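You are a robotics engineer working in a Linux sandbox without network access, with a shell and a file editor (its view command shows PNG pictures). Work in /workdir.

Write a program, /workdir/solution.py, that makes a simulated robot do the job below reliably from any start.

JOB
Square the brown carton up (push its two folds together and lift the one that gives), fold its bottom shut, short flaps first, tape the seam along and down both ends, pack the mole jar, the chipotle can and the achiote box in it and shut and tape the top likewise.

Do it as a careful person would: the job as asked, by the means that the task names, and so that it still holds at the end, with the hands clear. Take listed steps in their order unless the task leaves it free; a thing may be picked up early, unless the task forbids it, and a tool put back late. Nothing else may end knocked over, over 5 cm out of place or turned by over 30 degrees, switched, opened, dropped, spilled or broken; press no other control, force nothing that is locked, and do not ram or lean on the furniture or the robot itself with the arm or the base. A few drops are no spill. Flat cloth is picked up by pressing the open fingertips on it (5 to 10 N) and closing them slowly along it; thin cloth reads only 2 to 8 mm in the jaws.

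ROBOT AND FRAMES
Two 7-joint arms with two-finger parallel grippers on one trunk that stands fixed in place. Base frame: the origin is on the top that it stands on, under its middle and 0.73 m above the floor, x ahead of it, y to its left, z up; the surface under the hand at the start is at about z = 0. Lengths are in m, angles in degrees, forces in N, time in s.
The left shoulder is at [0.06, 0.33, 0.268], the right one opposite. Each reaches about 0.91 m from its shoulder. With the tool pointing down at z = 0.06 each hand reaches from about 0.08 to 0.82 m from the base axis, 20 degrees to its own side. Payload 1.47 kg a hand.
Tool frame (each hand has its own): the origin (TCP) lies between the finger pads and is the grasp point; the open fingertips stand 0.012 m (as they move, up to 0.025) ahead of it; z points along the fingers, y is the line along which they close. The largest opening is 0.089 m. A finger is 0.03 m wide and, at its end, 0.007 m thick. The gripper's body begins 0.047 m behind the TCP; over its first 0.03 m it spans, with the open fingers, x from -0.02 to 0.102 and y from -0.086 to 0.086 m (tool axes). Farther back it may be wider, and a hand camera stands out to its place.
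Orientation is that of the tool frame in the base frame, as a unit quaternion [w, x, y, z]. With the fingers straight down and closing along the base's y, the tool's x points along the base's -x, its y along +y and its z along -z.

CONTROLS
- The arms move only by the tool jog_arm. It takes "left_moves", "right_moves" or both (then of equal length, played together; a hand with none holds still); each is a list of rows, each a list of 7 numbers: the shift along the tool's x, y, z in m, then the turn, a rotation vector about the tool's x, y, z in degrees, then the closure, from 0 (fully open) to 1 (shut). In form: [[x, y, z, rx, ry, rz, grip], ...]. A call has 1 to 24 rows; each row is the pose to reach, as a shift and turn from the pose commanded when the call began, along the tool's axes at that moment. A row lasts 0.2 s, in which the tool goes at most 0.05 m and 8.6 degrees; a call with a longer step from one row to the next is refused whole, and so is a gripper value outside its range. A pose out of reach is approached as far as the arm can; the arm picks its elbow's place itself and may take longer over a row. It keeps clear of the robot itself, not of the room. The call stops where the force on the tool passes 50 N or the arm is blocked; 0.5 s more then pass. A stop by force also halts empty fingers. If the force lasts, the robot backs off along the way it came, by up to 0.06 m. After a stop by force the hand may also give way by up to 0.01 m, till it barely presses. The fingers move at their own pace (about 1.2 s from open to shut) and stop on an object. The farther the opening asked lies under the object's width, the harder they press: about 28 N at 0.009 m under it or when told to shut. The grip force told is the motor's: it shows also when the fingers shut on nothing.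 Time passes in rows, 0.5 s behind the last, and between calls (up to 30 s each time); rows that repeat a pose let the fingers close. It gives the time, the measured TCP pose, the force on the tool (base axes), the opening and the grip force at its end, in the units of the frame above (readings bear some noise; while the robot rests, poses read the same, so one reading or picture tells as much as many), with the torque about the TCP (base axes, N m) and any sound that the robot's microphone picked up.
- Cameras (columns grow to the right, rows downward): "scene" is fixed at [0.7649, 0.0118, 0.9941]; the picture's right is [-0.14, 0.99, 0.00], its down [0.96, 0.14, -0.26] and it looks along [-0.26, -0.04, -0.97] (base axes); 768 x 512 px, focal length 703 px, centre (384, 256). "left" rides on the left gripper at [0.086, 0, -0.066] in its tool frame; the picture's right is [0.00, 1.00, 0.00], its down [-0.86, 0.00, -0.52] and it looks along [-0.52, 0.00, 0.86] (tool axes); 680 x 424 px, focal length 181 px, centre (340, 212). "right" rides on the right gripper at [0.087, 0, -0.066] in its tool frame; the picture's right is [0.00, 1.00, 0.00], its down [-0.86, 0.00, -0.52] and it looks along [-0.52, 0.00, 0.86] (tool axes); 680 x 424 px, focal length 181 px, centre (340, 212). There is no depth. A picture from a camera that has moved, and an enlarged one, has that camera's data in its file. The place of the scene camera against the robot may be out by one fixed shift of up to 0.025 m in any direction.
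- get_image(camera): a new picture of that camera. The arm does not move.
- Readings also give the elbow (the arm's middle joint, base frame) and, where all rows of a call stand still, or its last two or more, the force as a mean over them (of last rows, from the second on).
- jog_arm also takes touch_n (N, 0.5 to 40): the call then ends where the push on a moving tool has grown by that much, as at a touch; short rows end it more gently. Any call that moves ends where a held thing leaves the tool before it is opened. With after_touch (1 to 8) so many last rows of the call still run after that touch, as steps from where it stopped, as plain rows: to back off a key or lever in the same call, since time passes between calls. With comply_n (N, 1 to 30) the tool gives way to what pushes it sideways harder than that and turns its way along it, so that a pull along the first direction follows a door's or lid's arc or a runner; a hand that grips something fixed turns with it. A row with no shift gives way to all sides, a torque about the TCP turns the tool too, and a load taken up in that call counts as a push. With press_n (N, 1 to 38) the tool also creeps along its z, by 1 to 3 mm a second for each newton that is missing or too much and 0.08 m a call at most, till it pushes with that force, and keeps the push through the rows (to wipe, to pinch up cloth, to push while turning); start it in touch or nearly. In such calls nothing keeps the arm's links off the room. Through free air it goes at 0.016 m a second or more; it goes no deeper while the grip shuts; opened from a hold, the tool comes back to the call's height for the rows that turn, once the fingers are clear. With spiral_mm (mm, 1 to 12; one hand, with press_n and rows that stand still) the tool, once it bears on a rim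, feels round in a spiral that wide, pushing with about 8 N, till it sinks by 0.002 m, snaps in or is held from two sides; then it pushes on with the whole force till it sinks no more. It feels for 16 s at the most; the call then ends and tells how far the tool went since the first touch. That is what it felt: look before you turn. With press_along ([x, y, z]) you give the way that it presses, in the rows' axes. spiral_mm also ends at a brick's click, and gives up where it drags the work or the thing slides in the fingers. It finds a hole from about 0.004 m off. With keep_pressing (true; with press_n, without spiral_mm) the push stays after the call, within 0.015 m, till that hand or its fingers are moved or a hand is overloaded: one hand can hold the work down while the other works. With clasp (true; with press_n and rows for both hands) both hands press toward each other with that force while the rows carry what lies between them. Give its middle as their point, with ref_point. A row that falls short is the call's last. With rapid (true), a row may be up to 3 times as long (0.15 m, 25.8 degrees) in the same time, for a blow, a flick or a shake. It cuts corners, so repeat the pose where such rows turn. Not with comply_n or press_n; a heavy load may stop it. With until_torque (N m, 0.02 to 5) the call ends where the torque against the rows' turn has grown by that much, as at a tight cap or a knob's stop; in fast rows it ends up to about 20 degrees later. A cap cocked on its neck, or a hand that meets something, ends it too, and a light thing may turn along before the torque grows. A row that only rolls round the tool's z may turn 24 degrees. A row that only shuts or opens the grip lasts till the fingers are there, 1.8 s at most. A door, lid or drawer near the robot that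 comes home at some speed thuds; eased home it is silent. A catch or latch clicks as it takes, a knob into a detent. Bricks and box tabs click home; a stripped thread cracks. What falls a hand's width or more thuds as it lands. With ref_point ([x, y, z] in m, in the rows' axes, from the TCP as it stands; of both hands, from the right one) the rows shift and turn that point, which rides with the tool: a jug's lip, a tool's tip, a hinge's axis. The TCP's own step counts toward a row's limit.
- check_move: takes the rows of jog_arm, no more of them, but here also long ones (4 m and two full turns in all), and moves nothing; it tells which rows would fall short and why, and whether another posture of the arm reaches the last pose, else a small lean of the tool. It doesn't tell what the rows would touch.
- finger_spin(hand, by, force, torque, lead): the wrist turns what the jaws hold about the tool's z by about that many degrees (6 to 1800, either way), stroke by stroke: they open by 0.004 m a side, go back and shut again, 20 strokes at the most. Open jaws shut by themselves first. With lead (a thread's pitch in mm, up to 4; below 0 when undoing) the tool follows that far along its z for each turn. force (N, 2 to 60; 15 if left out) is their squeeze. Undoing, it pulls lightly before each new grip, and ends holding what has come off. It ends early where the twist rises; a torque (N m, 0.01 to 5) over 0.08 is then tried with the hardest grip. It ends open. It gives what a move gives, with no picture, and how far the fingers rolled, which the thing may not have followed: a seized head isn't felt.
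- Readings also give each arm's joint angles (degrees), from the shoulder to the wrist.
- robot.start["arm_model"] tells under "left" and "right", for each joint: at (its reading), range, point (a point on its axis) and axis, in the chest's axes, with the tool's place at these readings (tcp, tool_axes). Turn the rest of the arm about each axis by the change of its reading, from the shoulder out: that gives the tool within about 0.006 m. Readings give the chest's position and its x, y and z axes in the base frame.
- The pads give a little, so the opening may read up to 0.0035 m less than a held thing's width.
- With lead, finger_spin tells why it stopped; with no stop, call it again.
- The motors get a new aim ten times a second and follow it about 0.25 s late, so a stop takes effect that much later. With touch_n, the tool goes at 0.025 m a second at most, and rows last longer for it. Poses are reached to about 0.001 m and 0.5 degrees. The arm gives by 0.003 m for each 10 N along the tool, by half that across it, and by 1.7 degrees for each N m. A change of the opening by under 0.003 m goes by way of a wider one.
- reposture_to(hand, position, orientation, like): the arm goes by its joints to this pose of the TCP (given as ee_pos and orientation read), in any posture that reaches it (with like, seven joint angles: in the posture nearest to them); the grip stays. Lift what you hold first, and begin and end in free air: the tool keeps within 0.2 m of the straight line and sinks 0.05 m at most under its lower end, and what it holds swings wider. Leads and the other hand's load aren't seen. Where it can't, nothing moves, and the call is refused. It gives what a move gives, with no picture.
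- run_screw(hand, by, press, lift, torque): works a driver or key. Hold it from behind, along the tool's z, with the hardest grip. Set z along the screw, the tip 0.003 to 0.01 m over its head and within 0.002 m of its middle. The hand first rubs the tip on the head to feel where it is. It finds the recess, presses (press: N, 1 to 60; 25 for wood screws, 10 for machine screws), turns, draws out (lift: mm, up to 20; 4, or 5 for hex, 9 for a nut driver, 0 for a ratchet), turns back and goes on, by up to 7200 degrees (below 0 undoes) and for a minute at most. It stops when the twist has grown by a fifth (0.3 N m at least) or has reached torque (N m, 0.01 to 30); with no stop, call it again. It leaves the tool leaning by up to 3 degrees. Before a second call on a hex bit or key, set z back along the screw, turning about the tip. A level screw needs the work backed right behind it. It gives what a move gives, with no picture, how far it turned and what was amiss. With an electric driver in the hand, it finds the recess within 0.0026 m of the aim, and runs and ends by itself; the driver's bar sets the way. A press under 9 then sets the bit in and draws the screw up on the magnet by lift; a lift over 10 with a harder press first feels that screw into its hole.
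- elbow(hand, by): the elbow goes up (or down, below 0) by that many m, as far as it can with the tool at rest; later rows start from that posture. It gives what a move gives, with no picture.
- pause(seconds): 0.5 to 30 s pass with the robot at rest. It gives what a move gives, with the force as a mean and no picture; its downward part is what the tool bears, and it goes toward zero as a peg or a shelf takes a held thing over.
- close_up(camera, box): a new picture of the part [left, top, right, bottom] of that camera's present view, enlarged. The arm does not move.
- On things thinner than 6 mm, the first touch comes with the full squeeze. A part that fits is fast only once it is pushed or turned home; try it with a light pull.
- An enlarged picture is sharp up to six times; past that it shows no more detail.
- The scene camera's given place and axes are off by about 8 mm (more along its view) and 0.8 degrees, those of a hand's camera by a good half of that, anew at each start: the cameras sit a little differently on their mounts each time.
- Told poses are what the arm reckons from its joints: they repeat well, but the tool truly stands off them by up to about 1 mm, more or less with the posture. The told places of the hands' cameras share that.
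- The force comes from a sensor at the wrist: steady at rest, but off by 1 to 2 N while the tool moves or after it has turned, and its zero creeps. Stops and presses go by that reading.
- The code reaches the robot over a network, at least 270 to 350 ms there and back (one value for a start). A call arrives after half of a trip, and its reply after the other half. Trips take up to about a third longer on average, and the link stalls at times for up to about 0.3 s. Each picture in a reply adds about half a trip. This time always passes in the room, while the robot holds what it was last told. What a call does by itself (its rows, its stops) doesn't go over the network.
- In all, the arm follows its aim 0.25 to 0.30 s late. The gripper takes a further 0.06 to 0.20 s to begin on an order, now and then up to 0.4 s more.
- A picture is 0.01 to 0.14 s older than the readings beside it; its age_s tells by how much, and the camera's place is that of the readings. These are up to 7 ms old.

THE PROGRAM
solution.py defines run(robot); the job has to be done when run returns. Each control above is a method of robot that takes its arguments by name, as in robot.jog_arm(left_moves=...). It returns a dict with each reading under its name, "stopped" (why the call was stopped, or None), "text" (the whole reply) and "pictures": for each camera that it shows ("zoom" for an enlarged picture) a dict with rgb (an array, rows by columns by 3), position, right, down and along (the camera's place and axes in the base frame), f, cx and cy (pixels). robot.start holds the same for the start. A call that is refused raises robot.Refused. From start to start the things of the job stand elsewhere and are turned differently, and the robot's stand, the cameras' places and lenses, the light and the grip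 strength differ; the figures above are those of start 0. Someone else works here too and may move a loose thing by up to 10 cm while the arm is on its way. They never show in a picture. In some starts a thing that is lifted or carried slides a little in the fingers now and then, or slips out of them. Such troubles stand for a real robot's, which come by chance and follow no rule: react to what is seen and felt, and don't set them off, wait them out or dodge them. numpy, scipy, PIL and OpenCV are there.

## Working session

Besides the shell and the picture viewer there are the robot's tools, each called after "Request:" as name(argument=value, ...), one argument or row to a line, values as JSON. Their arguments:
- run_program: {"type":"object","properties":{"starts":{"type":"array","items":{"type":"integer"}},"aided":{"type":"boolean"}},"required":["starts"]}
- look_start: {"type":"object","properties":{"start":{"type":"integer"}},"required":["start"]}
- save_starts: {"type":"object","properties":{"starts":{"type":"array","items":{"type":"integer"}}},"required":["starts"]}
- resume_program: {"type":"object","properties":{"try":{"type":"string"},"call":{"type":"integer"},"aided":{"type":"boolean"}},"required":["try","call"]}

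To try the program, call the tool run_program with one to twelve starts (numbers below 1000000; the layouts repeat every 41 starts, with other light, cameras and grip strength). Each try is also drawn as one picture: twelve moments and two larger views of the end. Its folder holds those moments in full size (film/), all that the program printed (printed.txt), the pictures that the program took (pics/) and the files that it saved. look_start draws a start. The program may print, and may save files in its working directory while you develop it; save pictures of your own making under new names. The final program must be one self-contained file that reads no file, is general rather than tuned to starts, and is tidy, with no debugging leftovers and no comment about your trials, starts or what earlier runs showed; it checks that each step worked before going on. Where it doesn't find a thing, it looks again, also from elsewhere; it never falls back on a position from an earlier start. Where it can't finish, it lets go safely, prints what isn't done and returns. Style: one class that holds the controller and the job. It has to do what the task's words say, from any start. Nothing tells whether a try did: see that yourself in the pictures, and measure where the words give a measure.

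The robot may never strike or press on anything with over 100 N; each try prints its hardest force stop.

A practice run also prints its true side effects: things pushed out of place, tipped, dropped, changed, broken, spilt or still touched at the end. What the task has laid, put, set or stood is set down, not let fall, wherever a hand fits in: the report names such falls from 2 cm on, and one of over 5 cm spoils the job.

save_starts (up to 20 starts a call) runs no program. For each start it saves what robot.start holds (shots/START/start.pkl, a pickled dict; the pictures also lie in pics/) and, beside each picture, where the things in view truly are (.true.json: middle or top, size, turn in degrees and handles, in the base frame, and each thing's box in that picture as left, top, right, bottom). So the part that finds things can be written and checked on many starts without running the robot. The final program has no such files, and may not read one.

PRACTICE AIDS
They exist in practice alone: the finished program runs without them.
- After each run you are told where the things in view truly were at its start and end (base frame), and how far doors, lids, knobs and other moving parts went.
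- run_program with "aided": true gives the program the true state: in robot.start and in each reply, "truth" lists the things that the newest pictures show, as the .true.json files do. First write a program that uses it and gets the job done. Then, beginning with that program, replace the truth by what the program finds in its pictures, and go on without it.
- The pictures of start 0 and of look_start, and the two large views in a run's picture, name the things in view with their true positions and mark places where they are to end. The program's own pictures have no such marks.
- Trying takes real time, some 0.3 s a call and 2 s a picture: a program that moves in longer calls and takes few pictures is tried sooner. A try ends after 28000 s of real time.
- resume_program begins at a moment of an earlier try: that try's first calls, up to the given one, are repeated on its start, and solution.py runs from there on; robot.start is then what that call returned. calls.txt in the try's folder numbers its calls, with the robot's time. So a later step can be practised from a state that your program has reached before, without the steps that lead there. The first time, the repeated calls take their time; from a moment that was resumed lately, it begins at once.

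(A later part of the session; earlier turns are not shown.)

```bash
cd /workdir && cat dev/dropsim.py; cat dev/exp_drop.py; cat go.sh; ls /tmp/*.pkl 2>/dev/null | head
```

```text
"""Own MuJoCo model of the gun falling out of the fingers. Frame: table edge at x=EDGE."""
import os; os.environ['OMP_NUM_THREADS']=os.environ['OPENBLAS_NUM_THREADS']='1'
import mujoco,numpy as np,sys
from scipy.spatial.transform import Rotation as Rot
exec(open('/workdir/src/a_geom.py').read()); END,FLANK=.124,.089; ROLLER=vec(-.191,-.033,.008); WALLS=-END-.012
def quat(R): return np.roll(Rot.from_matrix(R).as_quat(),1)
_M={}
def model(deck):
    if deck not in _M:
        P=[(.05,0.0),(.05,.035),(.13,.05),(.24,-.03),(.23,-.045),(.13,-.02)]
        verts=' '.join('%g %g %g'%(.045-e,n,z) for e,n in P for z in (.034,.037))
        _M[deck]=mujoco.MjModel.from_xml_string(f'''<mujoco><option timestep="0.002" cone="elliptic" impratio="5"/><default><geom solref="0.006 1" friction="0.5"/></default>
<asset><mesh name="p" vertex="{verts}"/></asset><worldbody>
<geom name="table" type="box" size=".6 .6 .02" pos="-.6 -.1 -.02"/><geom type="box" size="2 .05 1" pos="0 -.75 0"/>
<body name="gun"><freejoint/><geom name="h" type="box" size=".064 .011 .017" pos=".043 0 .008" mass=".08"/><geom type="cylinder" size=".053 .025" pos="-.084 .026 .008" mass=".27"/>
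<geom type="cylinder" size=".015 .004" pos="-.084 .026 -.017" mass=".001"/><geom name="roller" priority="1" type="cylinder" size=".012 .026" pos="-.188 -.034 .008" mass=".02"/><geom type="box" size=".002 .002 .025" pos="-.177 -.010 .008" mass=".003"/><geom type="mesh" mesh="p" mass=".05"/></body>
<body name="carton"><freejoint/><geom type="box" size="{END} {FLANK} {deck/2}" mass="{.12 if deck>.15 else .55}"/></body>
<body name="hand" mocap="true"><geom name="f1" priority="2" friction=".1" type="box" size=".015 .005 .035" pos="0 .022 -.012"/><geom name="f2" priority="2" friction=".1" type="box" size=".015 .005 .035" pos="0 -.022 -.012"/><geom type="box" size=".03 .06 .06" pos="0 0 -.107"/><geom type="box" size=".02 .022 .02" pos=".088 0 -.078"/></body>
</worldbody></mujoco>''')
    return _M[deck]
def drop(rows,k,deck,carton,edge,rng):
    """rows: hand poses every .2 s. Lets go at row k (float). Gives hub x - edge, y, z, flat-side up-ness."""
    m=model(deck); d=mujoco.MjData(m); off=vec(edge,0,0)
    m.geom_friction[:-4,0]=rng.uniform(.4,.9); m.geom('roller').friction[0]=rng.choice([.1,.1,.6]); m.geom_solref[:,1]=rng.uniform(.6,1)
    g=rng.uniform(.019,.028); m.geom('f1').pos[1]=g; m.geom('f2').pos[1]=-g
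    def at(t):
        t=min(t,len(rows)-1.0001); i=int(t); a,b=rows[i],rows[i+1]; s=t-i
        return a[0]+(b[0]-a[0])*s-off, a[1]@Rot.from_rotvec(s*Rot.from_matrix(a[1].T@b[1]).as_rotvec()).as_matrix()
    p,R=at(k); p2,R2=at(k+.05)
    d.qpos[:3]=p; d.qpos[3:7]=quat(R@rot(Y,rng.normal(0,2))); d.qvel[:3]=(p2-p)/.01; d.qvel[3:6]=Rot.from_matrix(R.T@R2).as_rotvec()/.01+rng.normal(0,.2,3)
    d.qpos[7:10]=carton[0]-edge,carton[1],deck/2; d.qpos[10:14]=quat(rot(UP,carton[2]))
    for n in range(140):
        if n<110: p,R=at(k+n*.1); p2=at(k+n*.1+.1)[0]; d.mocap_quat[0]=quat(R)
        else: p=p2
        for j in range(2): d.mocap_pos[0]=p+(p2-p)*j/2; mujoco.mj_step(m,d,5)
        if d.qpos[2]<-.1 or n>15 and d.xipos[1][2]<.06 and np.abs(d.qvel[:6]).max()<.02: break
    return np.r_[d.xipos[1],-d.xmat[1][8]]
def rows_of(path,step=.03,turn=7.5,wait=0):
    r=densify(path,step,turn); return r+[r[-1]]*int(round(wait/.2))
def roller_at(c,deck,s,h,lean=8,pitch=0,yaw=0,out=0):
    along=rot(UP,c[2])@X; across=np.cross(along,UP); R=rot(UP,yaw)@rot(along,pitch)@rot(across,lean)@frame(across,UP)
    return vec(c[0],c[1],deck+h)+s*along+out*across-R@ROLLER,R,1.
def survey(phases,deck,c,edge,reps=3,seed=0):
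    """Seconds of each phase, and seconds in which a slip ends on the floor / not flat on the table."""
    rng=np.random.default_rng(seed); out=[]; allrows=[r for _,rows in phases for r in rows]; k0=0
    for name,rows in phases:
        if name[0]!='-':
            E=np.array([[drop(allrows,k0+k+rng.random(),deck,c,edge+rng.normal(0,.01),rng) for _ in range(reps)] for k in range(len(rows))])
            floor=E[...,2]<-.02; odd=~floor&((E[...,3]<.9)|(E[...,2]>.05))
            out.append((name,.2*len(E),.2*floor.mean(1).sum(),.2*odd.mean(1).sum(),''.join(str(int(9*f)) if f else 'o' if o>.5 else '.' for f,o in zip(floor.mean(1),odd.mean(1)))))
        k0+=len(rows)
    return out
def present(c,deck,edge):
    low=-.05 if deck<.15 else -.056; A=lambda *a,**k: roller_at(c,deck,*a,**k); w=WALLS
    home=vec(edge-.17,-.46,.117),frame(-UP,X),1.; start=A(w-.04,low)
    return [('go',rows_of([home,start],wait=1.)),('near',rows_of([start,A(w-.005,low)],.015,wait=1.3)),('-',[A(w,low)]*10),
      ('hop',rows_of([A(w-.001,-.011)]+[A(w+a,b) for a,b in ((-.006,-.008),(0,.026),(.024,.025),(.028,.017))],.012,wait=1.3)),('-',[A(w+.028,.013)]*10),
      ('back',rows_of([A(.035,.013),A(.045,.055),A(w-.045,.05),start],wait=.8)),('home',rows_of([start,moved(home,.02*UP)]))]
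def show(a):
    f,c,deck,edge=a; o=survey(f(c,deck,edge),deck,c,edge)
    return '%s %s deck %.2f: floor %.1f s, odd %.1f s of %.1f\n   '%(f.__name__,c,deck,sum(x[2] for x in o),sum(x[3] for x in o),sum(x[1] for x in o))+'  '.join(x[0]+' '+x[4] for x in o)
CASES=[((.54,-.03,118),.189,.80),((.54,0,97),.189,.75),((.565,-.05,123),.105,.81),((.56,0,115),.105,.74)]
def main(*fs,cases=CASES):
    from multiprocessing import Pool
    for o in Pool(2).imap(show,[(f,*c) for f in fs for c in cases]): print(o,flush=True)
if __name__=='__main__': main(present)
def gun(s):
    for cam in ('scene','right','left'):
        for t in s.robot.get_image(camera=cam).get('truth',[]):
            if 'gun' in t['name']: return t
def tell(s,tag):
    g=gun(s); p,R=s.measured('right')
    if not g: return say(tag,'unseen')
    say(tag,s.robot.n,'tilt',g['tilt'],'yaw',g['yaw'],'h',g['handles'][0]); print(tag,g['tilt'],g['yaw'],g['handles'][0])
    return g
def run(robot):
    s=Dev(robot,STATE); s.step=STATE[1]
    wall=-END-ROLLER_RADIUS; W=[(wall-.03,.04),(wall-.011,-.03),(wall,.026),(-.1,.08),(wall-.08,.06)]
    for k in ORDER:
        for s.failures in (1,2,3):
            if s.attempt('take',s.bring_gun): break
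            s.attempt('back off',s.back_off)
        else: return tell(s,'lost')
        w=W[k]; s.go('right',s.roller_at(wall-.03,w[1]),s.roller_at(*w))
        del s.held['right']; s.note('tape gun',s.pose['tape gun']); s.grip('right',.6); s.call('pause',seconds=1); s.shift('right',-.05*s.aim['right'][1][:,2]); s.call('pause',seconds=2)
        g=tell(s,'drop %.2f %.2f:'%w)
        if g and g['centre'][2]<0: break
#!/bin/bash
# go.sh first last [run]   -> dev solution playing these steps (from the run's state)
cd /workdir; if [ -z "$3" ]; then S=None; else S="('$3',$1)"; fi
printf "def run(robot):\n    Dev(robot,$S).play($1,$2)\n" > exp.py; python3 build.py exp.py
/tmp/drystate_0.pkl
/tmp/drystate_1.pkl
/tmp/drystate_12.pkl
/tmp/drystate_16.pkl
/tmp/drystate_21.pkl
/tmp/drystate_24.pkl
/tmp/drystate_3.pkl
/tmp/drystate_30.pkl
/tmp/drystate_31.pkl
/tmp/drystate_36.pkl
```

```bash
cd /workdir && cat > /tmp/d1.py <<'EOF'
import sys; sys.path.insert(0,'/workdir/dev')
from dropsim import *
if __name__=='__main__':
    main(present,cases=[((.54,-.03,h),d,.79) for d in (.189,.105) for h in (122,106,97,88,78)])
EOF
time python3 /tmp/d1.py; python3 dev/gunpath.py 0,1,3,5,8,12,16,21,24,30,31,36
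```

```text
present (0.54, -0.03, 122) deck 0.19: floor 5.5 s, odd 5.9 s of 15.4
   go ......3939639966393  near 6636693333  hop 3o333o3oooooooo  back 3o33.3.o69663939696  home 93363.........
present (0.54, -0.03, 106) deck 0.19: floor 0.6 s, odd 9.4 s of 15.4
   go .......o333oo3ooooo  near oooooooooo  hop ooooooooooooooo  back oo3o.o3o.oo.ooo.3.3  home 3o............
present (0.54, -0.03, 97) deck 0.19: floor 0.1 s, odd 9.9 s of 15.4
   go .......oooooooooooo  near ooo.oooooo  hop ooooooooooooooo  back oo3ooo.o.oo.ooo..o.  home ooo...........
present (0.54, -0.03, 88) deck 0.19: floor 0.1 s, odd 9.7 s of 15.4
   go ........ooooooooooo  near ooo.oooooo  hop ooooooooooooooo  back .o3ooo.o.oo.ooo..o.  home oooo..........
present (0.54, -0.03, 78) deck 0.19: floor 0.1 s, odd 10.1 s of 15.4
   go ........ooooooooooo  near ooo.oooooo  hop ooooooooooooooo  back o33ooo.o.oo.ooo..o.  home oooo..........
present (0.54, -0.03, 122) deck 0.10: floor 1.9 s, odd 9.1 s of 15.4
   go .........36333oooo3  near oooooooooo  hop ooooooooooooooo  back ooooooo333o3o633369  home 696...........
present (0.54, -0.03, 106) deck 0.10: floor 0.5 s, odd 9.7 s of 15.4
   go .........33oooooooo  near oooooooooo  hop ooooooooooooooo  back oo.o.ooooooooooo363  home 3o............
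present (0.54, -0.03, 97) deck 0.10: floor 0.0 s, odd 9.7 s of 15.4
   go ..........ooooooooo  near oooooooooo  hop ooooooooooooooo  back ooooooooooooooo.o..  home .oo...........
present (0.54, -0.03, 88) deck 0.10: floor 0.0 s, odd 9.4 s of 15.4
   go ..........ooooooooo  near oooooooooo  hop ooooooooooooooo  back .ooo.oooooooo...o..  home .o............
present (0.54, -0.03, 78) deck 0.10: floor 0.0 s, odd 9.4 s of 15.4
   go ..........ooooooooo  near oooooooooo  hop ooooooooooooooo  back ooooooooooooo.....o  home ..............
0  | 95: x -0.15 z 0.31 len 1.0 n 22 | 123: x -0.07 z 0.30 len 1.3 n 14 | 123: x -0.08 z 0.28 len 1.5 n 20 | 123: x -0.07 z 0.36 len 1.6 n 20
1  | 115: x -0.11 z 0.30 len 1.1 n 22 | 115: x -0.11 z 0.30 len 1.1 n 22 | 115: x -0.08 z 0.22 len 1.2 n 22 | 115: x -0.08 z 0.22 len 1.2 n 22
3  | 95: x -0.12 z 0.30 len 1.1 n 22 | 95: x -0.12 z 0.30 len 1.1 n 22 | 115: x -0.04 z 0.22 len 1.2 n 22 | 115: x -0.04 z 0.22 len 1.2 n 22
5  | 115: x -0.17 z 0.30 len 1.1 n 22 | 115: x -0.17 z 0.30 len 1.1 n 22 | 115: x -0.13 z 0.22 len 1.2 n 23 | 115: x -0.13 z 0.22 len 1.2 n 22
8  | 115: x -0.13 z 0.30 len 1.2 n 22 | 115: x -0.13 z 0.30 len 1.2 n 22 | 115: x -0.07 z 0.22 len 1.3 n 22 | 115: x -0.07 z 0.22 len 1.3 n 22
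12  | 115: x -0.21 z 0.32 len 1.2 n 22 | 115: x -0.21 z 0.31 len 1.2 n 22 | 123: x -0.14 z 0.22 len 1.3 n 24 | 123: x -0.14 z 0.22 len 1.3 n 24
16  | 95: x -0.18 z 0.30 len 1.3 n 14 | 95: x -0.18 z 0.30 len 1.3 n 14 | 115: x -0.16 z 0.22 len 1.2 n 23 | 115: x -0.16 z 0.22 len 1.2 n 23
21  | 95: x -0.16 z 0.30 len 1.3 n 14 | 95: x -0.16 z 0.31 len 1.3 n 19 | 115: x -0.15 z 0.22 len 1.3 n 24 | 115: x -0.15 z 0.22 len 1.3 n 24
24  | 115: x -0.14 z 0.30 len 1.3 n 18 | 115: x -0.14 z 0.30 len 1.3 n 18 | 115: x -0.10 z 0.22 len 1.2 n 22 | 115: x -0.10 z 0.22 len 1.2 n 22
30  | 106: x -0.17 z 0.46 len 2.0 n 26 | 123: x -0.13 z 0.31 len 1.3 n 14 | 115: x -0.13 z 0.22 len 1.3 n 24 | 115: x -0.13 z 0.22 len 1.3 n 24
31  | 95: x -0.23 z 0.33 len 1.1 n 22 | 106: x -0.22 z 0.32 len 1.1 n 22 | 115: x -0.11 z 0.22 len 1.3 n 22 | 115: x -0.11 z 0.22 len 1.3 n 22
36  | 115: x -0.10 z 0.30 len 1.2 n 22 | 115: x -0.10 z 0.30 len 1.2 n 22 | 115: x -0.06 z 0.22 len 1.3 n 22 | 115: x -0.06 z 0.22 len 1.3 n 22
real	1m0.804s
user	1m46.760s
sys	0m0.149s
```

```bash
cd /workdir && cat > dev/tiltstudy.py <<'EOF'
import sys; sys.path.insert(0,'/workdir/dev')
from dry import *
import io,contextlib
def one(start):
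    ns,d=make(start); vec=ns['vec']
    with contextlib.redirect_stdout(io.StringIO()):
        try: d.survey()
        except ns['Trouble']: return '%d fail'%start
    g=d.pose['tape gun']; L=d.pose['leaflet']
    o='%d gun %.2f %.2f %.0f leaf %.2f %.2f %.0f |'%(start,*g,*L)
    for t in (22,15,8,0):
        w=d.gun_grasp(g,t)[0]
        o+=' %.1f'%d.choose(lambda _:[{'right':ns['moved'](w,.09*ns['UP'])},{'right':w}],[0],('tape gun','table','carton'))[1]
    for d.form,d.upright in (('tall',False),('low',True)):
        o+=' | '+d.form
        for d.gun_tilt in (0,10,20):
            best=None
            for h in (80,88,97,106,115,123):
                for margin in (.015,.04,.075):
                    for y in (-.09,-.03,-.15,.03):
                        p=d.off_leaflet(vec(.43+margin,y,h),margin); d.note('carton',p)
                        if d.choose(lambda _:d.strip_way(p),[0],best=.4)[1]>.4: best=p; break
                    if best is not None: break
                if best is not None: break
            o+=' -' if best is None else ' %d/%.0f/%.0f'%(best[2],100*(g[0]+.12-best[0]),100*best[1])
    return o
if __name__=='__main__':
    from multiprocessing import Pool
    for o in Pool(2).imap(one,[s for s in range(0,41) if s not in (17,38)]): print(o,flush=True)
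EOF
time timeout 570 python3 dev/tiltstudy.py
```

```text
0 gun 0.59 -0.46 170 leaf 0.34 -0.04 -12 | 0.9 0.9 1.0 1.0 | tall 88/17/2 80/19/-3 80/24/3 | low 106/14/2 88/18/-4 80/20/-9
1 gun 0.62 -0.39 171 leaf 0.31 -0.04 3 | 1.0 1.0 1.0 1.0 | tall 97/23/-15 80/23/3 80/23/-3 | low 115/22/-9 115/27/-15 88/23/-9
2 gun 0.62 -0.46 180 leaf 0.33 -0.10 -5 | 0.9 1.0 1.0 1.0 | tall 97/21/-9 80/25/3 80/25/3 | low 115/18/-3 106/22/3 88/23/-9
3 gun 0.58 -0.37 176 leaf 0.29 -0.06 -7 | 0.8 1.0 1.0 1.0 | tall 88/19/3 80/19/3 80/23/3 | low 123/19/-15 88/19/3 80/19/-3
4 gun 0.64 -0.41 196 leaf 0.35 -0.12 1 | 1.0 1.0 1.0 1.0 | tall 106/21/-9 80/28/3 80/25/-15 | low 115/20/-9 106/25/-15 97/29/-15
5 gun 0.68 -0.43 157 leaf 0.33 -0.05 -7 | 0.4 0.7 0.8 1.0 | tall 97/28/-9 80/32/3 80/32/3 | low 115/24/-4 106/26/-9 88/33/-9
6 gun 0.71 -0.42 174 leaf 0.33 -0.02 -1 | 0.3 0.7 1.0 1.0 | tall 97/31/-9 80/35/3 80/35/3 | low 115/29/-9 115/35/-15 97/38/-15
7 gun 0.71 -0.51 161 leaf 0.38 -0.14 0 | -9.0 0.6 1.0 1.0 | tall 106/29/-15 80/33/-3 80/33/-3 | low 115/24/-9 106/26/-3 97/31/-15
8 gun 0.65 -0.47 160 leaf 0.37 -0.10 -6 | 0.9 1.0 1.0 1.0 | tall 97/21/-10 80/27/2 80/27/2 | low 106/18/2 106/19/-10 88/22/-3
9 gun 0.64 -0.46 180 leaf 0.32 -0.12 0 | 0.6 0.9 1.0 1.0 | tall 97/26/-15 80/26/3 80/26/-9 | low 115/24/-9 115/30/-15 88/26/-3
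10 gun 0.62 -0.42 -175 leaf 0.34 -0.14 2 | 1.0 1.0 1.0 1.0 | tall 106/21/-9 80/21/-9 80/24/-15 | low 115/19/-9 115/25/-15 106/27/-9
11 gun 0.73 -0.43 -174 leaf 0.39 -0.19 -19 | -9.0 0.4 0.8 1.0 | tall 80/23/-7 80/31/-12 80/31/-12 | low 97/22/-13 80/21/-2 80/28/-12
12 gun 0.71 -0.50 159 leaf 0.37 -0.18 -1 | -9.0 0.6 1.0 1.0 | tall 106/30/-15 80/34/3 80/34/-9 | low 115/25/-9 106/27/-15 97/31/3
13 gun 0.69 -0.44 -172 leaf 0.36 -0.04 -3 | 0.8 1.0 1.0 1.0 | tall 97/30/-9 80/30/-3 80/31/-9 | low 115/24/-9 106/29/-15 80/28/-15
14 gun 0.60 -0.45 -180 leaf 0.32 -0.12 0 | 1.0 1.0 1.0 1.0 | tall 97/22/-15 80/22/3 80/22/-9 | low 115/20/-9 115/23/-15 88/22/-3
15 gun 0.60 -0.46 -160 leaf 0.35 -0.13 3 | 1.0 1.0 1.0 1.0 | tall 106/18/-9 80/25/3 80/25/3 | low 115/17/-9 115/23/-9 97/20/-15
16 gun 0.71 -0.36 185 leaf 0.36 -0.02 -14 | 0.4 0.8 1.0 1.0 | tall 88/30/2 80/35/2 80/35/2 | low 106/26/-5 97/30/-4 80/28/2
18 gun 0.69 -0.43 170 leaf 0.31 0.00 -5 | 0.5 0.6 0.7 0.8 | tall 88/30/3 80/34/3 80/30/3 | low 115/29/-9 106/30/-9 80/30/-9
19 gun 0.60 -0.48 177 leaf 0.29 -0.05 1 | 0.7 0.9 1.0 1.0 | tall 88/21/-3 80/25/3 80/25/3 | low 123/27/-15 106/21/-9 88/21/-9
20 gun 0.63 -0.46 180 leaf 0.30 -0.06 -10 | 0.1 0.4 0.5 0.6 | tall 88/24/3 80/28/3 80/28/3 | low 115/21/2 88/24/3 80/24/-3
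21 gun 0.69 -0.46 180 leaf 0.37 -0.06 -16 | 0.3 0.5 0.7 0.9 | tall 80/28/-10 80/31/1 80/31/1 | low 97/22/0 88/23/1 80/28/-10
22 gun 0.60 -0.45 -180 leaf 0.32 -0.12 0 | 1.0 1.0 0.9 1.0 | tall 97/22/-15 80/22/3 80/22/-9 | low 115/20/-9 115/23/-15 88/22/-3
23 gun 0.73 -0.46 180 leaf 0.41 -0.17 -14 | -9.0 0.4 1.0 1.0 | tall 88/24/-0 80/31/-11 80/31/-11 | low 97/20/-6 97/22/-12 80/23/-6
24 gun 0.64 -0.43 175 leaf 0.34 -0.21 0 | 1.0 1.0 1.0 1.0 | tall 106/22/-9 80/23/-9 80/27/-15 | low 115/21/-9 115/27/-15 97/24/-3
25 gun 0.63 -0.46 180 leaf 0.31 -0.02 10 | 1.0 1.0 1.0 1.0 | tall 88/23/-15 80/23/-9 80/30/-3 | low 123/28/-14 106/24/-15 80/22/-14
26 gun 0.69 -0.44 -166 leaf 0.33 -0.05 -20 | 0.2 0.3 0.4 0.4 | tall 80/28/-4 80/32/1 80/32/1 | low 106/22/0 80/28/-4 80/29/1
27 gun 0.60 -0.40 -180 leaf 0.32 -0.07 0 | 1.0 1.0 1.0 1.0 | tall 97/22/-9 80/25/3 80/25/3 | low 115/20/3 106/21/3 88/22/-3
28 gun 0.64 -0.46 180 leaf 0.34 -0.11 -4 | 0.8 1.0 1.0 1.0 | tall 97/23/-9 80/27/3 80/27/3 | low 115/21/-9 106/22/-9 97/27/-15
29 gun 0.73 -0.46 180 leaf 0.37 -0.02 4 | -9.0 0.5 1.0 1.0 | tall 97/36/-15 80/31/-9 80/34/-3 | low 115/27/-2 115/32/-14 80/31/-15
30 gun 0.81 -0.44 186 leaf 0.48 -0.12 10 | -9.0 -9.0 -9.0 -9.0 | tall 106/27/-12 80/32/-6 80/32/-6 | low 123/26/-6 115/29/-12 106/34/-12
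31 gun 0.69 -0.46 180 leaf 0.37 -0.03 -6 | 0.8 1.0 1.0 1.0 | tall 88/27/-15 80/32/3 80/31/-15 | low 106/24/-16 106/30/-16 80/27/-15
32 gun 0.66 -0.46 180 leaf 0.37 -0.06 -8 | 0.8 1.0 1.0 1.0 | tall 88/23/-4 80/27/-4 80/27/-4 | low 106/21/-10 97/21/-4 88/27/-10
33 gun 0.71 -0.47 171 leaf 0.36 -0.10 0 | -0.1 0.7 1.0 1.0 | tall 97/29/-9 80/34/3 80/34/3 | low 115/26/-9 106/31/-15 88/30/-15
34 gun 0.73 -0.46 180 leaf 0.37 -0.01 -4 | -9.0 0.4 1.0 1.0 | tall 97/36/-15 80/34/-9 80/36/-3 | low 106/27/2 106/34/-15 88/38/-15
35 gun 0.59 -0.54 153 leaf 0.29 -0.02 8 | 0.8 1.0 1.0 1.0 | tall 97/20/-9 80/24/3 80/24/3 | low 123/25/-15 106/20/3 88/20/-9
36 gun 0.68 -0.40 -175 leaf 0.42 0.01 -1 | 1.0 1.0 1.0 1.0 | tall 88/27/-15 80/26/-9 80/26/-9 | low 115/21/-15 106/18/-9 80/26/-9
37 gun 0.58 -0.46 180 leaf 0.30 -0.02 3 | 1.0 0.9 1.0 1.0 | tall 97/19/-9 80/23/3 80/23/3 | low 123/24/-15 97/19/3 88/19/-3
39 gun 0.70 -0.46 180 leaf 0.35 -0.10 9 | 0.3 1.0 1.0 1.0 | tall 106/32/-14 80/35/3 80/32/-14 | low 123/26/-8 115/31/-8 97/29/-15
40 gun 0.60 -0.40 -180 leaf 0.32 -0.07 0 | 1.0 1.0 1.0 1.0 | tall 97/22/-9 80/25/3 80/25/3 | low 115/20/3 106/21/3 88/22/-3
real	2m51.569s
user	5m32.791s
sys	0m0.393s
```

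```bash
cd /workdir && cat dev/ed.py; cat dev/harness.py; sed -n 100,150p src/a_geom.py; sed -n 250,274p src/b_sight.py
```

```text
def sub(p,*pairs):
    p='/workdir/src/'+p.replace('.py','')+'.py' if '/' not in p else p; s=open(p).read()
    for a,b in zip(pairs[::2],pairs[1::2]):
        assert s.count(a)==1,(p,s.count(a),a)
        s=s.replace(a,b)
    open(p,'w').write(s)
def cut(p,a,b,new):
    p='/workdir/src/'+p.replace('.py','')+'.py' if '/' not in p else p; s=open(p).read(); i=s.index(a); j=s.index(b,i) if b else len(s); open(p,'w').write(s[:i]+new+s[j:])


import sys, pickle, os, time, traceback
sys.path.insert(0, '/workdir/dev'); sys.path.insert(0, '/workdir')
from lib import Log, proj, V, lookat, readlog
np.set_printoptions(precision=3, suppress=True, linewidth=160)
say = print; _out = []
def print(*a, **k):
    if not _out: _out.append(open('out.txt', 'w'))
    say(*a, **k, file=_out[0], flush=True)
class Dev(Packer):
    """Packer with logging, state snapshots (for resume) and truth helpers."""
    def __init__(s, robot, state=None):
        r = Log(robot); r.start = dict(robot.start); s.aided = 'truth' in r.start
        if 'left_ee_pos' not in r.start: r.start = dict(r.pause(seconds=0.5))
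        r.start.setdefault('arm_model', pickle.load(open('/workdir/shots/0/start.pkl', 'rb'))['arm_model'])
        Packer.__init__(s, r); s.T = {}
        if state:
            d = pickle.load(open('/workdir/runs/%s/state_%s.pkl' % state, 'rb')); r.n += d.pop('n'); d.pop('aided'); s.__dict__.update(d)
            s.free = s.things['room'][0][0][1] + .1, s.things['room'][1][0][1] - .5
    def mark(s, name, text=''):
        d = {k: v for k, v in s.__dict__.items() if k not in ('robot', 'reply', 'arm')}; d['n'] = s.robot.n; d['_reply'] = {k: v for k, v in s.reply.items() if k != 'pictures'}
        pickle.dump(d, open('state_%s.pkl' % name, 'wb')); print('==', name, text, 'call', s.robot.n, 't=%.0f' % s.reply['time'])
    def look(s, cameras=("scene", "left", "right")):
        R = {c: s.robot.get_image(camera=c) for c in cameras}
        s.T = {t['name'].replace('brown carton ', ''): t for r in R.values() for t in r.get('truth', [])}
        pickle.dump((s.cameras, s.pose, s.form, [np.concatenate(p) for p in zip(*(s.standing(h) for h in HANDS))], list(cameras), s.T, {c: R[c]['pictures'][c] for c in R}), open('look_%d.pkl' % s.robot.n, 'wb'))
        return s.views({c: R[c]['pictures'][c] for c in R})
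    def report(s, name, pose, mark):
        T = s.T; t = None
        if name == 'carton':
            for a, b, k in (('right wall', 'left wall', 0), ('back wall', 'front wall', 90)):
                if a in T and b in T: t = V(*np.add(T[a]['centre'], T[b]['centre'])[:2] / 2, heading(np.subtract(T[a]['centre'], T[b]['centre'])) + k)
            if t is None and 'inside' in T:
                i = T['inside']
                if s.form == 'flat': t = V(*(i['top'] + rot(UP, i['yaw'] - 90) @ V(-.045, .085, 0))[:2], i['yaw'])
                elif 'lying' not in s.form: t = V(*i['top'][:2], i['yaw'])
        elif name == 'tape gun' and 'red tape gun' in T: g = T['red tape gun']; t = V(*g['handles'][0][:2], g['yaw'])
        elif name in T: t = V(*T[name]['centre'][:2], T[name]['yaw'] if 'box' in name else pose[2])
        print(' see', name.split()[-1], '%.3f %.3f %.0f' % tuple(pose[:3]), *np.round(pose[3:]), 'q%.2f' % mark, '' if t is None else 'err %.0f %.0f %.1f' % (*(1e3 * (pose[:2] - t[:2])), wrap(pose[2] - t[2], 180)))
    def show(s, tag=''):
        T = {t['name'].replace('brown carton ', ''): t for t in s.robot.get_image(camera='scene').get('truth', [])} if s.aided else {}
        w = [t['now'] if 'back' not in n else round(180 - t['now'], 1) for n, t in T.items() if 'wall' in n]
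        print(' ', tag, *w[:1], ' '.join('%s%s=%.0f' % (n[0].upper(), n.split()[1][0], t['now']) for n, t in sorted(T.items()) if 'flap' in n and abs(t['now']) > 1.5), 'F', s.force('left').round(1), s.force('right').round(1))
    def peek(s, cam, P, half):
        c = s.robot.get_image(camera=cam)['pictures'][cam]
        u = proj(c, P); r = half * c['f'] / ((np.array(P) - c['position']) @ c['along'])
        box = [max(0, int(u[0] - 1.6 * r)), max(0, int(u[1] - r)), min(int(2 * c['cx']), int(u[0] + 1.6 * r)), min(int(2 * c['cy']), int(u[1] + r))]
        try: return s.robot.close_up(camera=cam, box=box)
        except s.robot.Refused as e: print('peek', box, e)
    def begin(s, k, text):
        if s.span[0] <= k <= s.span[1] + 1: s.step = k; s.mark(k, text)
        return s.span[0] <= k <= s.span[1]
    def trouble(s, text, e):
        where = '>'.join(x.name for x in traceback.extract_tb(e.__traceback__)[2:]); print('TROUBLE', s.robot.n, where); say('[%d] call %d: %s (%s)' % (s.step, s.robot.n, str(e)[:70], where[-50:]))
    def play(s, first=0, last=99):
        s.span = first, last
        if first == 0: pickle.dump(s.robot.start, open('start.pkl', 'wb'))
        s.do_job(); say('last step', s.step)


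# -------------------------------------------------------------- kinematics

OPENING = 0.0888
TIP = 0.025  # the shut fingertips stand this far ahead of the TCP
AWKWARD = vec(5, 0, 8, 0, 3, 0, 1) * 1e-4  # what each degree of a joint takes off a posture's mark

# Balls that cover the left arm: link, place from the shoulder with all joints at zero, radius.
# The right arm is its mirror image.
ARM_BALLS = np.array([
    (0, 0, 0, 0, .055), (1, 0, -.088, 0, .058), (1, 0, -.085, .07, .05), (1, 0, -.06, .13, .05),
    (1, 0, 0, .17, .05), (2, .02, 0, .24, .05), (2, .0525, 0, .293, .048), (3, .0525, .075, .293, .048),
    (3, .015, .07, .34, .045), (3, -.025, .045, .39, .045), (3, -.025, 0, .43, .043), (4, -.025, 0, .5, .043),
    (4, -.025, .06, .555, .036), (4, -.025, .06, .635, .042), (5, -.025, 0, .635, .043),
    (5, -.065, 0, .635, .043), (5, -.105, 0, .63, .048), (5, -.101, 0, .69, .044)])


def fingertip(grip):
    """How far a pad stands beside the TCP, and its tip ahead of it."""
    return OPENING / 2 * (1 - grip), TIP - 0.013 * (1 - grip) ** 2.4


def hand_balls(grip):
    """Balls (x, y, z, radius in the tool frame) that cover a gripper and its camera."""
    half, tip = fingertip(grip)
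    balls = [(0, 0, -.155, .044), (-.044, 0, -.088, .019), (-.044, 0, -.11, .019),
             (.092, 0, -.076, .024), (.06, 0, -.105, .012)]
    for s in (-1, 1):
        balls += [(0, s * .028, -.068, .026), (0, s * .024, -.095, .03), (0, s * .014, -.125, .037),
                  (0, s * (half + .004), tip - .032, .015), (0, s * (half + .008), tip - .052, .015),
                  (0, s * (.036 + .77 * half), -.052 - .3 * half, .017)]
        balls += [(x, s * (half + .003), tip - .007, .007) for x in (-.008, .008)]
    return np.array(balls)


def poke(point, out, lean, grip=1.0, turn=np.eye(3), edge=0.0):
    """The tool pose with the fingertips at a point, leaning out to the side that its camera is on.

    With edge, the point lies that far from the middle of the tips toward the camera."""
    R = turn @ frame(-UP * cos(lean) - out * sin(lean), out)
    return point - R @ vec(edge, 0, fingertip(grip)[1]), R, grip


def moved(pose, by, grip=None):
    return pose[0] + by, pose[1], pose[2] if grip is None else grip


class Arm:
    """Kinematics of one arm, for many postures (n, 7) at once."""

            camera.error = error
        return pose + result.x[:3] * (0.01, 0.01, 1)
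    return pose


# ---------------------------------------------------------------- the job

PARTED = "held thing"  # a stop with these words also comes when fingers that pressed on something come off it
GUN_GRIP = 0.045  # the fingers take the handle this far from its middle, toward the roll
GUN_TILTS = (0, -6, -12)  # how the gun may sit in the fingers, best first: with a tilt the hand reaches farther
ROLLER, ROLLER_RADIUS = vec(-0.191, -0.033, 0.008), 0.012  # in the frame of the tool that holds the gun
TRIES = 5  # at each step
# Headings of the carton's seam that suit each piece of work, best first.
TIPPING, TAPING, PACKING = (95, 105, 85, 115, 75), (97, 106, 115, 123), (105, 95, 115, 85, 125, 75)
ROOMY = 0.6  # a mark at which a way is good enough
ROLLS = (10, 0, 20, -10, 32, -22, 45, -35)  # how far a hand may lean toward the robot, best first
STYLES = [(roll, lean) for lean in (0, 20) for roll in ROLLS]  # likewise for a clasp, with more lean to the side
# How the goods are gripped: the TCP's height, its place from their middle toward the camera, and the tool's lean.
GRASPS = {"mole jar": (0.052, 0.006, 17), "chipotle can": (0.048, 0.006, 17), "achiote box": (0.034, 0.002, 8)}
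WIDTHS = {"tape gun": 0.022, **{name: size[1] for name, size in GOODS.items()}}
# Balls round each thing, in the frame of the tool that holds it.
LOADS = {"tape gun": [(-.188, -.034, .008, .03), (-.084, .026, .008, .058), (-.14, -.025, .008, .03),
                      (.1, 0, .008, .02), (.06, 0, .008, .02), (-.04, 0, .008, .03)],
         "mole jar": [(0, 0, .015, .042)], "chipotle can": [(0, 0, .022, .036)],
         "achiote box": [(-.02, 0, .013, .028), (.02, 0, .013, .028)]}
```

```bash
cd /workdir && python3 - <<'EOF'
import sys; sys.path.insert(0,'dev')
from ed import *
sub('b_sight','''GUN_TILTS = (0, -6, -12)  # how the gun may sit in the fingers, best first: with a tilt the hand reaches farther
''','''# How far the hand may lean toward the handle's end, best first. For taping, a lean keeps the wrist high over the leaflet.
TAPING_TILTS, CARRYING_TILTS = (18, 14, 10, 5, 0, -6, -12), (0, -6, -12, -24, 10)
''','(97, 106, 115, 123)','(95, 102, 109, 116, 123)')
sub('c_motion','best=-np.inf, first=None):','best=-np.inf, first=None, enough=ROOMY):','''            if best > ROOMY:
''','''            if best > enough:
''','''        self.gun_tilt = 0.0  # how far the gun is tilted in the fingers
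''','''        self.gun_tilt = 0.0  # how far the gun is tilted in the fingers
        self.taping_tilt = 0.0  # the tilt for which the carton has been set
''')
sub('e_job','''    @staticmethod
    def somersault(''','''    def tilt_for_gun(self, tilts, enough):
        """The first of the tilts with which the gun can be taken where it lies, and its mark."""
        def way(tilt):
            return [{"right": moved(self.gun_grasp(self.pose["tape gun"], tilt)[0], rise * UP)} for rise in (0.09, 0)]

        return self.choose(way, tilts, ("tape gun", "table"), enough=enough)

    @staticmethod
    def somersault(''',
'''        self.gun_tilt = self.take("right", "tape gun", self.gun_grasp, (*GUN_TILTS, -24, 10))
        self.shift("right", 0.06 * UP, step=0.012)
''','''        self.take_gun(CARRYING_TILTS)
''',
'''        def grasp(tilt):
            return [{"right": w} for w in self.gun_grasp(self.pose["tape gun"], tilt)]

''','',
'''            elif (norm(placed(HUB, self.pose["tape gun"]) - placed(HUB, self.home["tape gun"][0])) > 0.04
                  and self.choose(grasp, GUN_TILTS, ("tape gun", "table"))[1] < 0.2):
''','''            elif self.gun_astray(HUB) > 0.04 and self.tilt_for_gun(CARRYING_TILTS, 0.2)[1] < 0.2:
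''',
'''    def right_the_gun(self):''','''    def gun_astray(self, points):
        """How far these points of the gun lie from their place."""
        return norm(placed(points, self.pose["tape gun"]) - placed(points, self.home["tape gun"][0])).max()

    def right_the_gun(self):''',
'''    def take_gun(self):
        """Lifts the gun off the table and tells how wide its handle looks."""
        if "tape gun" in self.home:
            self.right_the_gun()
        self.gun_tilt = self.take("right", "tape gun", self.gun_grasp, GUN_TILTS)
''','''    def take_gun(self, tilts):
        """Lifts the gun off the table and tells how wide its handle looked when it was gripped."""
        self.gun_tilt = self.take("right", "tape gun", self.gun_grasp, tilts)
''',
'''    def bring_gun(self):''','''    def return_gun(self):
        """Lays the gun back in its place, also if it has fallen."""
        if "tape gun" in self.home and not self.held:
            self.right_the_gun()
            if self.gun_astray(vec(0 * HUB, 2 * HUB)) > 0.02:
                self.take_gun(CARRYING_TILTS)
        if self.held:
            self.put_back("right")

    def bring_gun(self):''',
'''        gripped = self.take_gun()
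        self.reach(self.strip_way(self.pose["carton"]))
        tilt = 43 * (self.handle_width() / max(gripped, 1) - 1.015)
''','''        gripped = self.take_gun(lambda _: self.tilt_for_gun([t for t in TAPING_TILTS if t <= self.taping_tilt], 0.15)[:1])
        self.reach(self.strip_way(self.pose["carton"]))
        tilt = (43 - 1.25 * self.gun_tilt) * (self.handle_width() / max(gripped, 1) - 1.015)
''',
'''        if not self.new_strip:
            if self.holding_down:''','''        if not self.new_strip:
            self.return_gun()
            if self.holding_down:''',
'''        if "tape gun" in self.home:
            if not self.held:
                self.take_gun()
            self.put_back("right")
        self.check_strip()''','''        self.return_gun()
        self.check_strip()''',
'''    def face_the_gun(self):
''','''    def face_the_gun(self):
        self.gun_tilt = self.taping_tilt = self.tilt_for_gun(TAPING_TILTS, 0.35)[0]
''','''    def turn_round(self):
''','''    def turn_round(self):
        self.gun_tilt = self.taping_tilt
''')
EOF
grep -n "GUN_TILTS" src/*.py; time timeout 570 python3 dev/dry.py 0,1,3,5,8,12,16,21,24,30,31,36,10,15,26,20
```

```text
0: cpu 10 (0.46 -0.12 95)
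   [6] no glide right; no glide right
   [7] reach 0.35 left room gap 0.041 ball 10 slack 12 haste 19 [-57 -15 97 129 25 32 134] (0.48 -0.10 102)
   [8] right room gap -0.004 ball 7 slack 16 haste 12 [ 58 -45 -54 165 17 -31 -40]; TROUBLE the right arm would hit something ['tape_half', 'lay_strip', 'move', 'guard']
1: cpu 24 (0.53 0.00 95)
   [6] no glide right; no glide right (0.53 0.00 95)
   [8] no glide right; no glide right
   [11] reach 0.39 left carton gap 0.062 ball 17 slack 13 haste 10 [ 17 -24 -11 138 -10 49 -162]
   [13] no glide left (0.51 0.03 95)
   [17] no glide right; no glide right
   [18] reach 0.29 right leaflet gap 0.045 ball 14 slack 10 haste 14 [ 24 -0 14 149 8 16 165] (0.51 0.03 95)
   [19] no glide right; reach 0.38 right leaflet gap 0.041 ball 16 slack 12 haste 9 [ 39 -20 -22 152 -155 29 163]; no glide right
3: cpu 23 (0.53 -0.00 95)
   [6] no glide right; no glide right (0.53 -0.00 95)
   [8] no glide right; no glide right (0.53 -0.00 95)
   [17] no glide right; no glide right (0.53 -0.00 95)
   [19] no glide right; no glide right
5: cpu 36 (0.51 -0.04 95)
   [6] no glide right; no glide right (0.51 -0.04 95)
   [8] no glide right; no glide right (0.53 0.03 95)
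   [17] no glide right; no glide right (0.53 0.03 95)
   [19] no glide right; no glide right
8: cpu 30 (0.55 -0.01 95)
   [6] no glide right (0.55 -0.01 95)
   [8] no glide right (0.53 0.02 95)
   [17] no glide right; no glide right (0.53 0.02 95)
   [19] no glide right; no glide right
12: cpu 30 (0.49 -0.06 95)
   [6] no glide right; no glide right (0.50 -0.06 102)
   [8] no glide right; no glide right (0.53 -0.06 123) (0.53 -0.06 123)
16: cpu 43 (0.55 0.00 95)
   [6] no glide right (0.55 0.00 95)
   [8] no glide right (0.53 -0.01 95)
   [17] no glide right; no glide right (0.53 -0.01 95)
   [19] no glide right; no glide right
21: cpu 26 (0.57 -0.01 95)
   [6] no glide right (0.57 -0.01 95)
   [8] no glide right (0.53 0.01 95)
   [17] no glide right; no glide right
   [18] reach -0.12 left leaflet gap 0.031 ball 14 slack -0 haste 18 [ 18 65 12 30 1 100 71]; TROUBLE the left arm has no room to work ['turn_round', 'set_for', 'swivel', 'carry', 'approach', 'reach'] (0.54 0.00 45)
24: cpu 39 (0.45 -0.09 95)
   [6] no glide right; no glide right (0.45 -0.09 95)
   [8] no glide right; no glide right
   [9] reach 0.2 left carton gap 0.086 ball 17 slack 8 haste 23 [-61 13 91 151 14 -15 96] (0.49 -0.06 116)
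   [17] no glide right (0.49 -0.06 116)
30: cpu 103 (0.62 -0.09 123)
   [4] reach 0.4 left carton gap 0.025 ball 17 slack 19 haste 6 [ 47 25 -14 95 1 42 156]; reach 0.4 right carton gap 0.025 ball 17 slack 35 haste 7 [ 4 30 11 65 13 79 66]
   [6] no glide right
   [7] reach 0.18 left room gap 0.050 ball 1 slack 7 haste 19 [-163 -57 161 37 41 83 45] (0.62 -0.09 123)
   [14] place -0.29 [ 0.643 -0.006 -71 ] (0.64 -0.01 109)
   [17] no glide right; reach -0.25 right leaflet gap -0.007 ball 14 slack 12 haste 6 [ 40 59 -49 114 -3 -83 50]; TROUBLE the right arm has no room to work ['tape_half', 'bring_gun', 'reach']
31: cpu 33 (0.54 -0.07 95)
   [6] no glide right (0.54 -0.07 95)
   [8] no glide right (0.52 -0.04 95)
   [17] no glide right; no glide right (0.52 -0.04 95)
   [19] no glide right; no glide right
36: cpu 48 (0.53 -0.00 95)
   [6] no glide right; no glide right (0.53 -0.00 95)
   [8] no glide right; no glide right
   [11] reach 0.32 left room gap 0.054 ball 13 slack 11 haste 11 [ -87 24 96 115 -31 53 -164] (0.55 -0.00 102)
   [17] no glide right; reach 0.36 right room gap 0.023 ball 6 slack 25 haste 9 [ 74 48 -84 148 -29 -70 64]; no glide right (0.56 -0.03 95)
   [19] no glide right; reach 0.17 right room gap 0.028 ball 7 slack 7 haste 9 [ 69 -22 -64 144 -168 27 158]; no glide right
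10: cpu 21 (0.49 -0.06 102)
   [6] no glide right; no glide right (0.49 -0.06 102)
   [8] no glide right; no glide right (0.49 -0.09 116) (0.49 -0.09 116)
15: cpu 23 (0.50 -0.06 95)
   [6] no glide right; no glide right (0.50 -0.06 95)
   [8] no glide right; no glide right (0.51 -0.06 109)
   [17] no glide right
   [18] reach 0.38 left leaflet gap 0.024 ball 13 slack 19 haste 6 [-18 19 56 115 156 -37 -22] (0.51 -0.06 109)
   [19] no glide right
26: cpu 46 (0.54 -0.03 95)
   [6] reach 0.39 right leaflet gap 0.025 ball 2 slack 57 haste 4 [ -1 34 -13 87 6 64 -29]; no glide right (0.54 -0.03 95) (0.54 -0.03 109)
   [17] no glide right; no glide right; reach 0.39 right leaflet gap 0.025 ball 2 slack 56 haste 4 [ -2 33 -12 86 5 66 -28] (0.58 0.00 102)
   [19] no glide right; no glide right; reach 0.4 right leaflet gap 0.025 ball 2 slack 56 haste 4 [ 2 34 -18 86 8 66 -30]
20: cpu 23 (0.52 0.02 95)
   [6] reach 0.4 right leaflet gap 0.025 ball 2 slack 51 haste 3 [ 26 42 -52 90 27 78 -31]; no glide right; no glide right; reach 0.39 right leaflet gap 0.025 ball 2 slack 51 haste 4 [ 26 40 -51 90 26 78 -30]
   [7] reach 0.23 right room gap 0.017 ball 6 slack 24 haste 10 [ 87 27 -78 115 -131 -41 -96] (0.52 0.02 95)
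   [8] reach 0.39 right leaflet gap 0.024 ball 2 slack 52 haste 3 [ 25 41 -50 90 26 77 -30]; no glide right; no glide right; reach 0.4 right leaflet gap 0.025 ball 2 slack 51 haste 4 [ 26 41 -52 90 27 79 -31] (0.54 -0.00 95)
   [17] reach 0.39 right leaflet gap 0.025 ball 2 slack 52 haste 3 [ 26 41 -51 90 26 77 -31]; no glide right (0.54 -0.00 95)
   [19] no glide right
real	4m50.753s
user	9m18.980s
sys	0m0.742s
```

```bash
cd /workdir && cat dev/mock.py; python3 - <<'EOF'
import sys; sys.path.insert(0,'dev')
from lib import *
L=readlog('runs/064_start240996'); T=[]
prev=None
for c,a,r in L:
    if 'time' not in r or 'right_joint angles' not in r: 
        prev=None; continue
    if c=='reposture_to' and prev is not None:
        h=a['hand']; T.append((np.abs(np.subtract(r[h+'_joint angles'],prev[h+'_joint angles'])).max(),np.linalg.norm(np.subtract(r[h+'_ee_pos'],prev[h+'_ee_pos'])),r['time']-prev['time']))
    prev=r
T=np.array(sorted(T)); print(T[::5].round(2).tolist())
EOF
```

```text
"""Kinematic stand-in for the robot (no contacts). python3 dev/mock.py START [run call]"""
import sys,pickle,runpy,os,numpy as np
sys.path.insert(0,'/workdir/dev'); sys.path.insert(0,'/workdir')
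from scipy.spatial.transform import Rotation as Rot
import lib
class Mock:
    class Refused(Exception): pass
    def __init__(s,ns,start,reply=None):
        s.start=pickle.load(open(f'/workdir/shots/{start}/start.pkl','rb')); s.ns=ns
        if reply: s.start.update({k:v for k,v in reply.items() if k!='truth'})
        H=('left','right'); s.arm={h:ns['Arm'](s.start['arm_model'][h],np.array([0,0,.268])) for h in H}
        s.q={h:np.array([s.start[h+'_joint angles']]) for h in H}; s.g={h:0 for h in H}; s.t=0
        s.cmd={h:[x[0] for x in s.arm[h].pose(s.q[h])] for h in H}; s.start.update(s.rep())
    def rep(s,stopped=None):
        o=dict(stopped=stopped,text='',time=s.t,pictures=s.start['pictures'])
        for h in s.q:
            p,R=s.arm[h].pose(s.q[h]); o[h+'_ee_pos']=p[0].tolist(); o[h+'_orientation']=np.roll(Rot.from_matrix(R[0]).as_quat(),1).tolist()
            o[h+'_joint angles']=s.q[h][0].tolist(); o[h+'_wrist_force']=[0,0,0.]; o[h+'_torque']=[0,0,0.]; o[h+'_gripper_width']=.0888*(1-s.g[h]); o[h+'_gripper_force']=0
        return o
    def jog_arm(s,**k):
        for h in s.q:
            p0,R0=s.cmd[h]
            for r in k.get(h+'_moves',[]):
                p=p0+R0@r[:3]; R=R0@Rot.from_rotvec(r[3:6],degrees=True).as_matrix()
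                s.q[h]=s.arm[h].solve(s.q[h],p,R,6)[0]; s.cmd[h]=p,R; s.g[h]=r[6]
        s.t+=1; return s.rep()
    def reposture_to(s,hand,position,orientation,like):
        s.q[hand]=np.array([like]); s.cmd[hand]=[x[0] for x in s.arm[hand].pose(s.q[hand])]; return s.rep()
    def pause(s,**k): return s.rep()
    get_image=close_up=pause
if __name__=='__main__':
    os.makedirs('/tmp/mock',exist_ok=True); os.chdir('/tmp/mock')
    ns=runpy.run_path('/workdir/solution.py'); rep=None
    if len(sys.argv)>2: rep=pickle.load(open('/workdir/runs/%s/state_%s.pkl'%tuple(sys.argv[2:4]),'rb'))['_reply']
    ns['run'](Mock(ns,int(sys.argv[1]),rep))
[[0.0, 0.0, 1.1], [1.4, 0.01, 1.1], [6.0, 0.06, 2.0], [6.9, 0.05, 2.0], [7.5, 0.05, 1.2], [8.8, 0.05, 1.2], [10.3, 0.02, 1.2], [11.5, 0.02, 1.2], [12.2, 0.01, 1.3], [12.7, 0.01, 1.2], [13.1, 0.01, 1.3], [13.8, 0.01, 1.3], [16.7, 0.03, 1.4], [18.8, 0.07, 2.1], [20.4, 0.01, 1.5], [22.5, 0.02, 1.4], [23.0, 0.03, 1.5], [23.9, 0.06, 2.2], [24.9, 0.06, 1.5], [25.8, 0.09, 2.1], [26.1, 0.08, 1.6], [27.0, 0.02, 1.6], [31.6, 0.1, 1.7], [33.2, 0.03, 1.7], [37.2, 0.2, 1.8], [50.3, 0.26, 2.0], [53.8, 0.1, 2.0], [60.1, 0.25, 2.3], [66.1, 0.22, 3.7], [71.3, 0.11, 4.6], [84.9, 0.1, 2.8]]
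```

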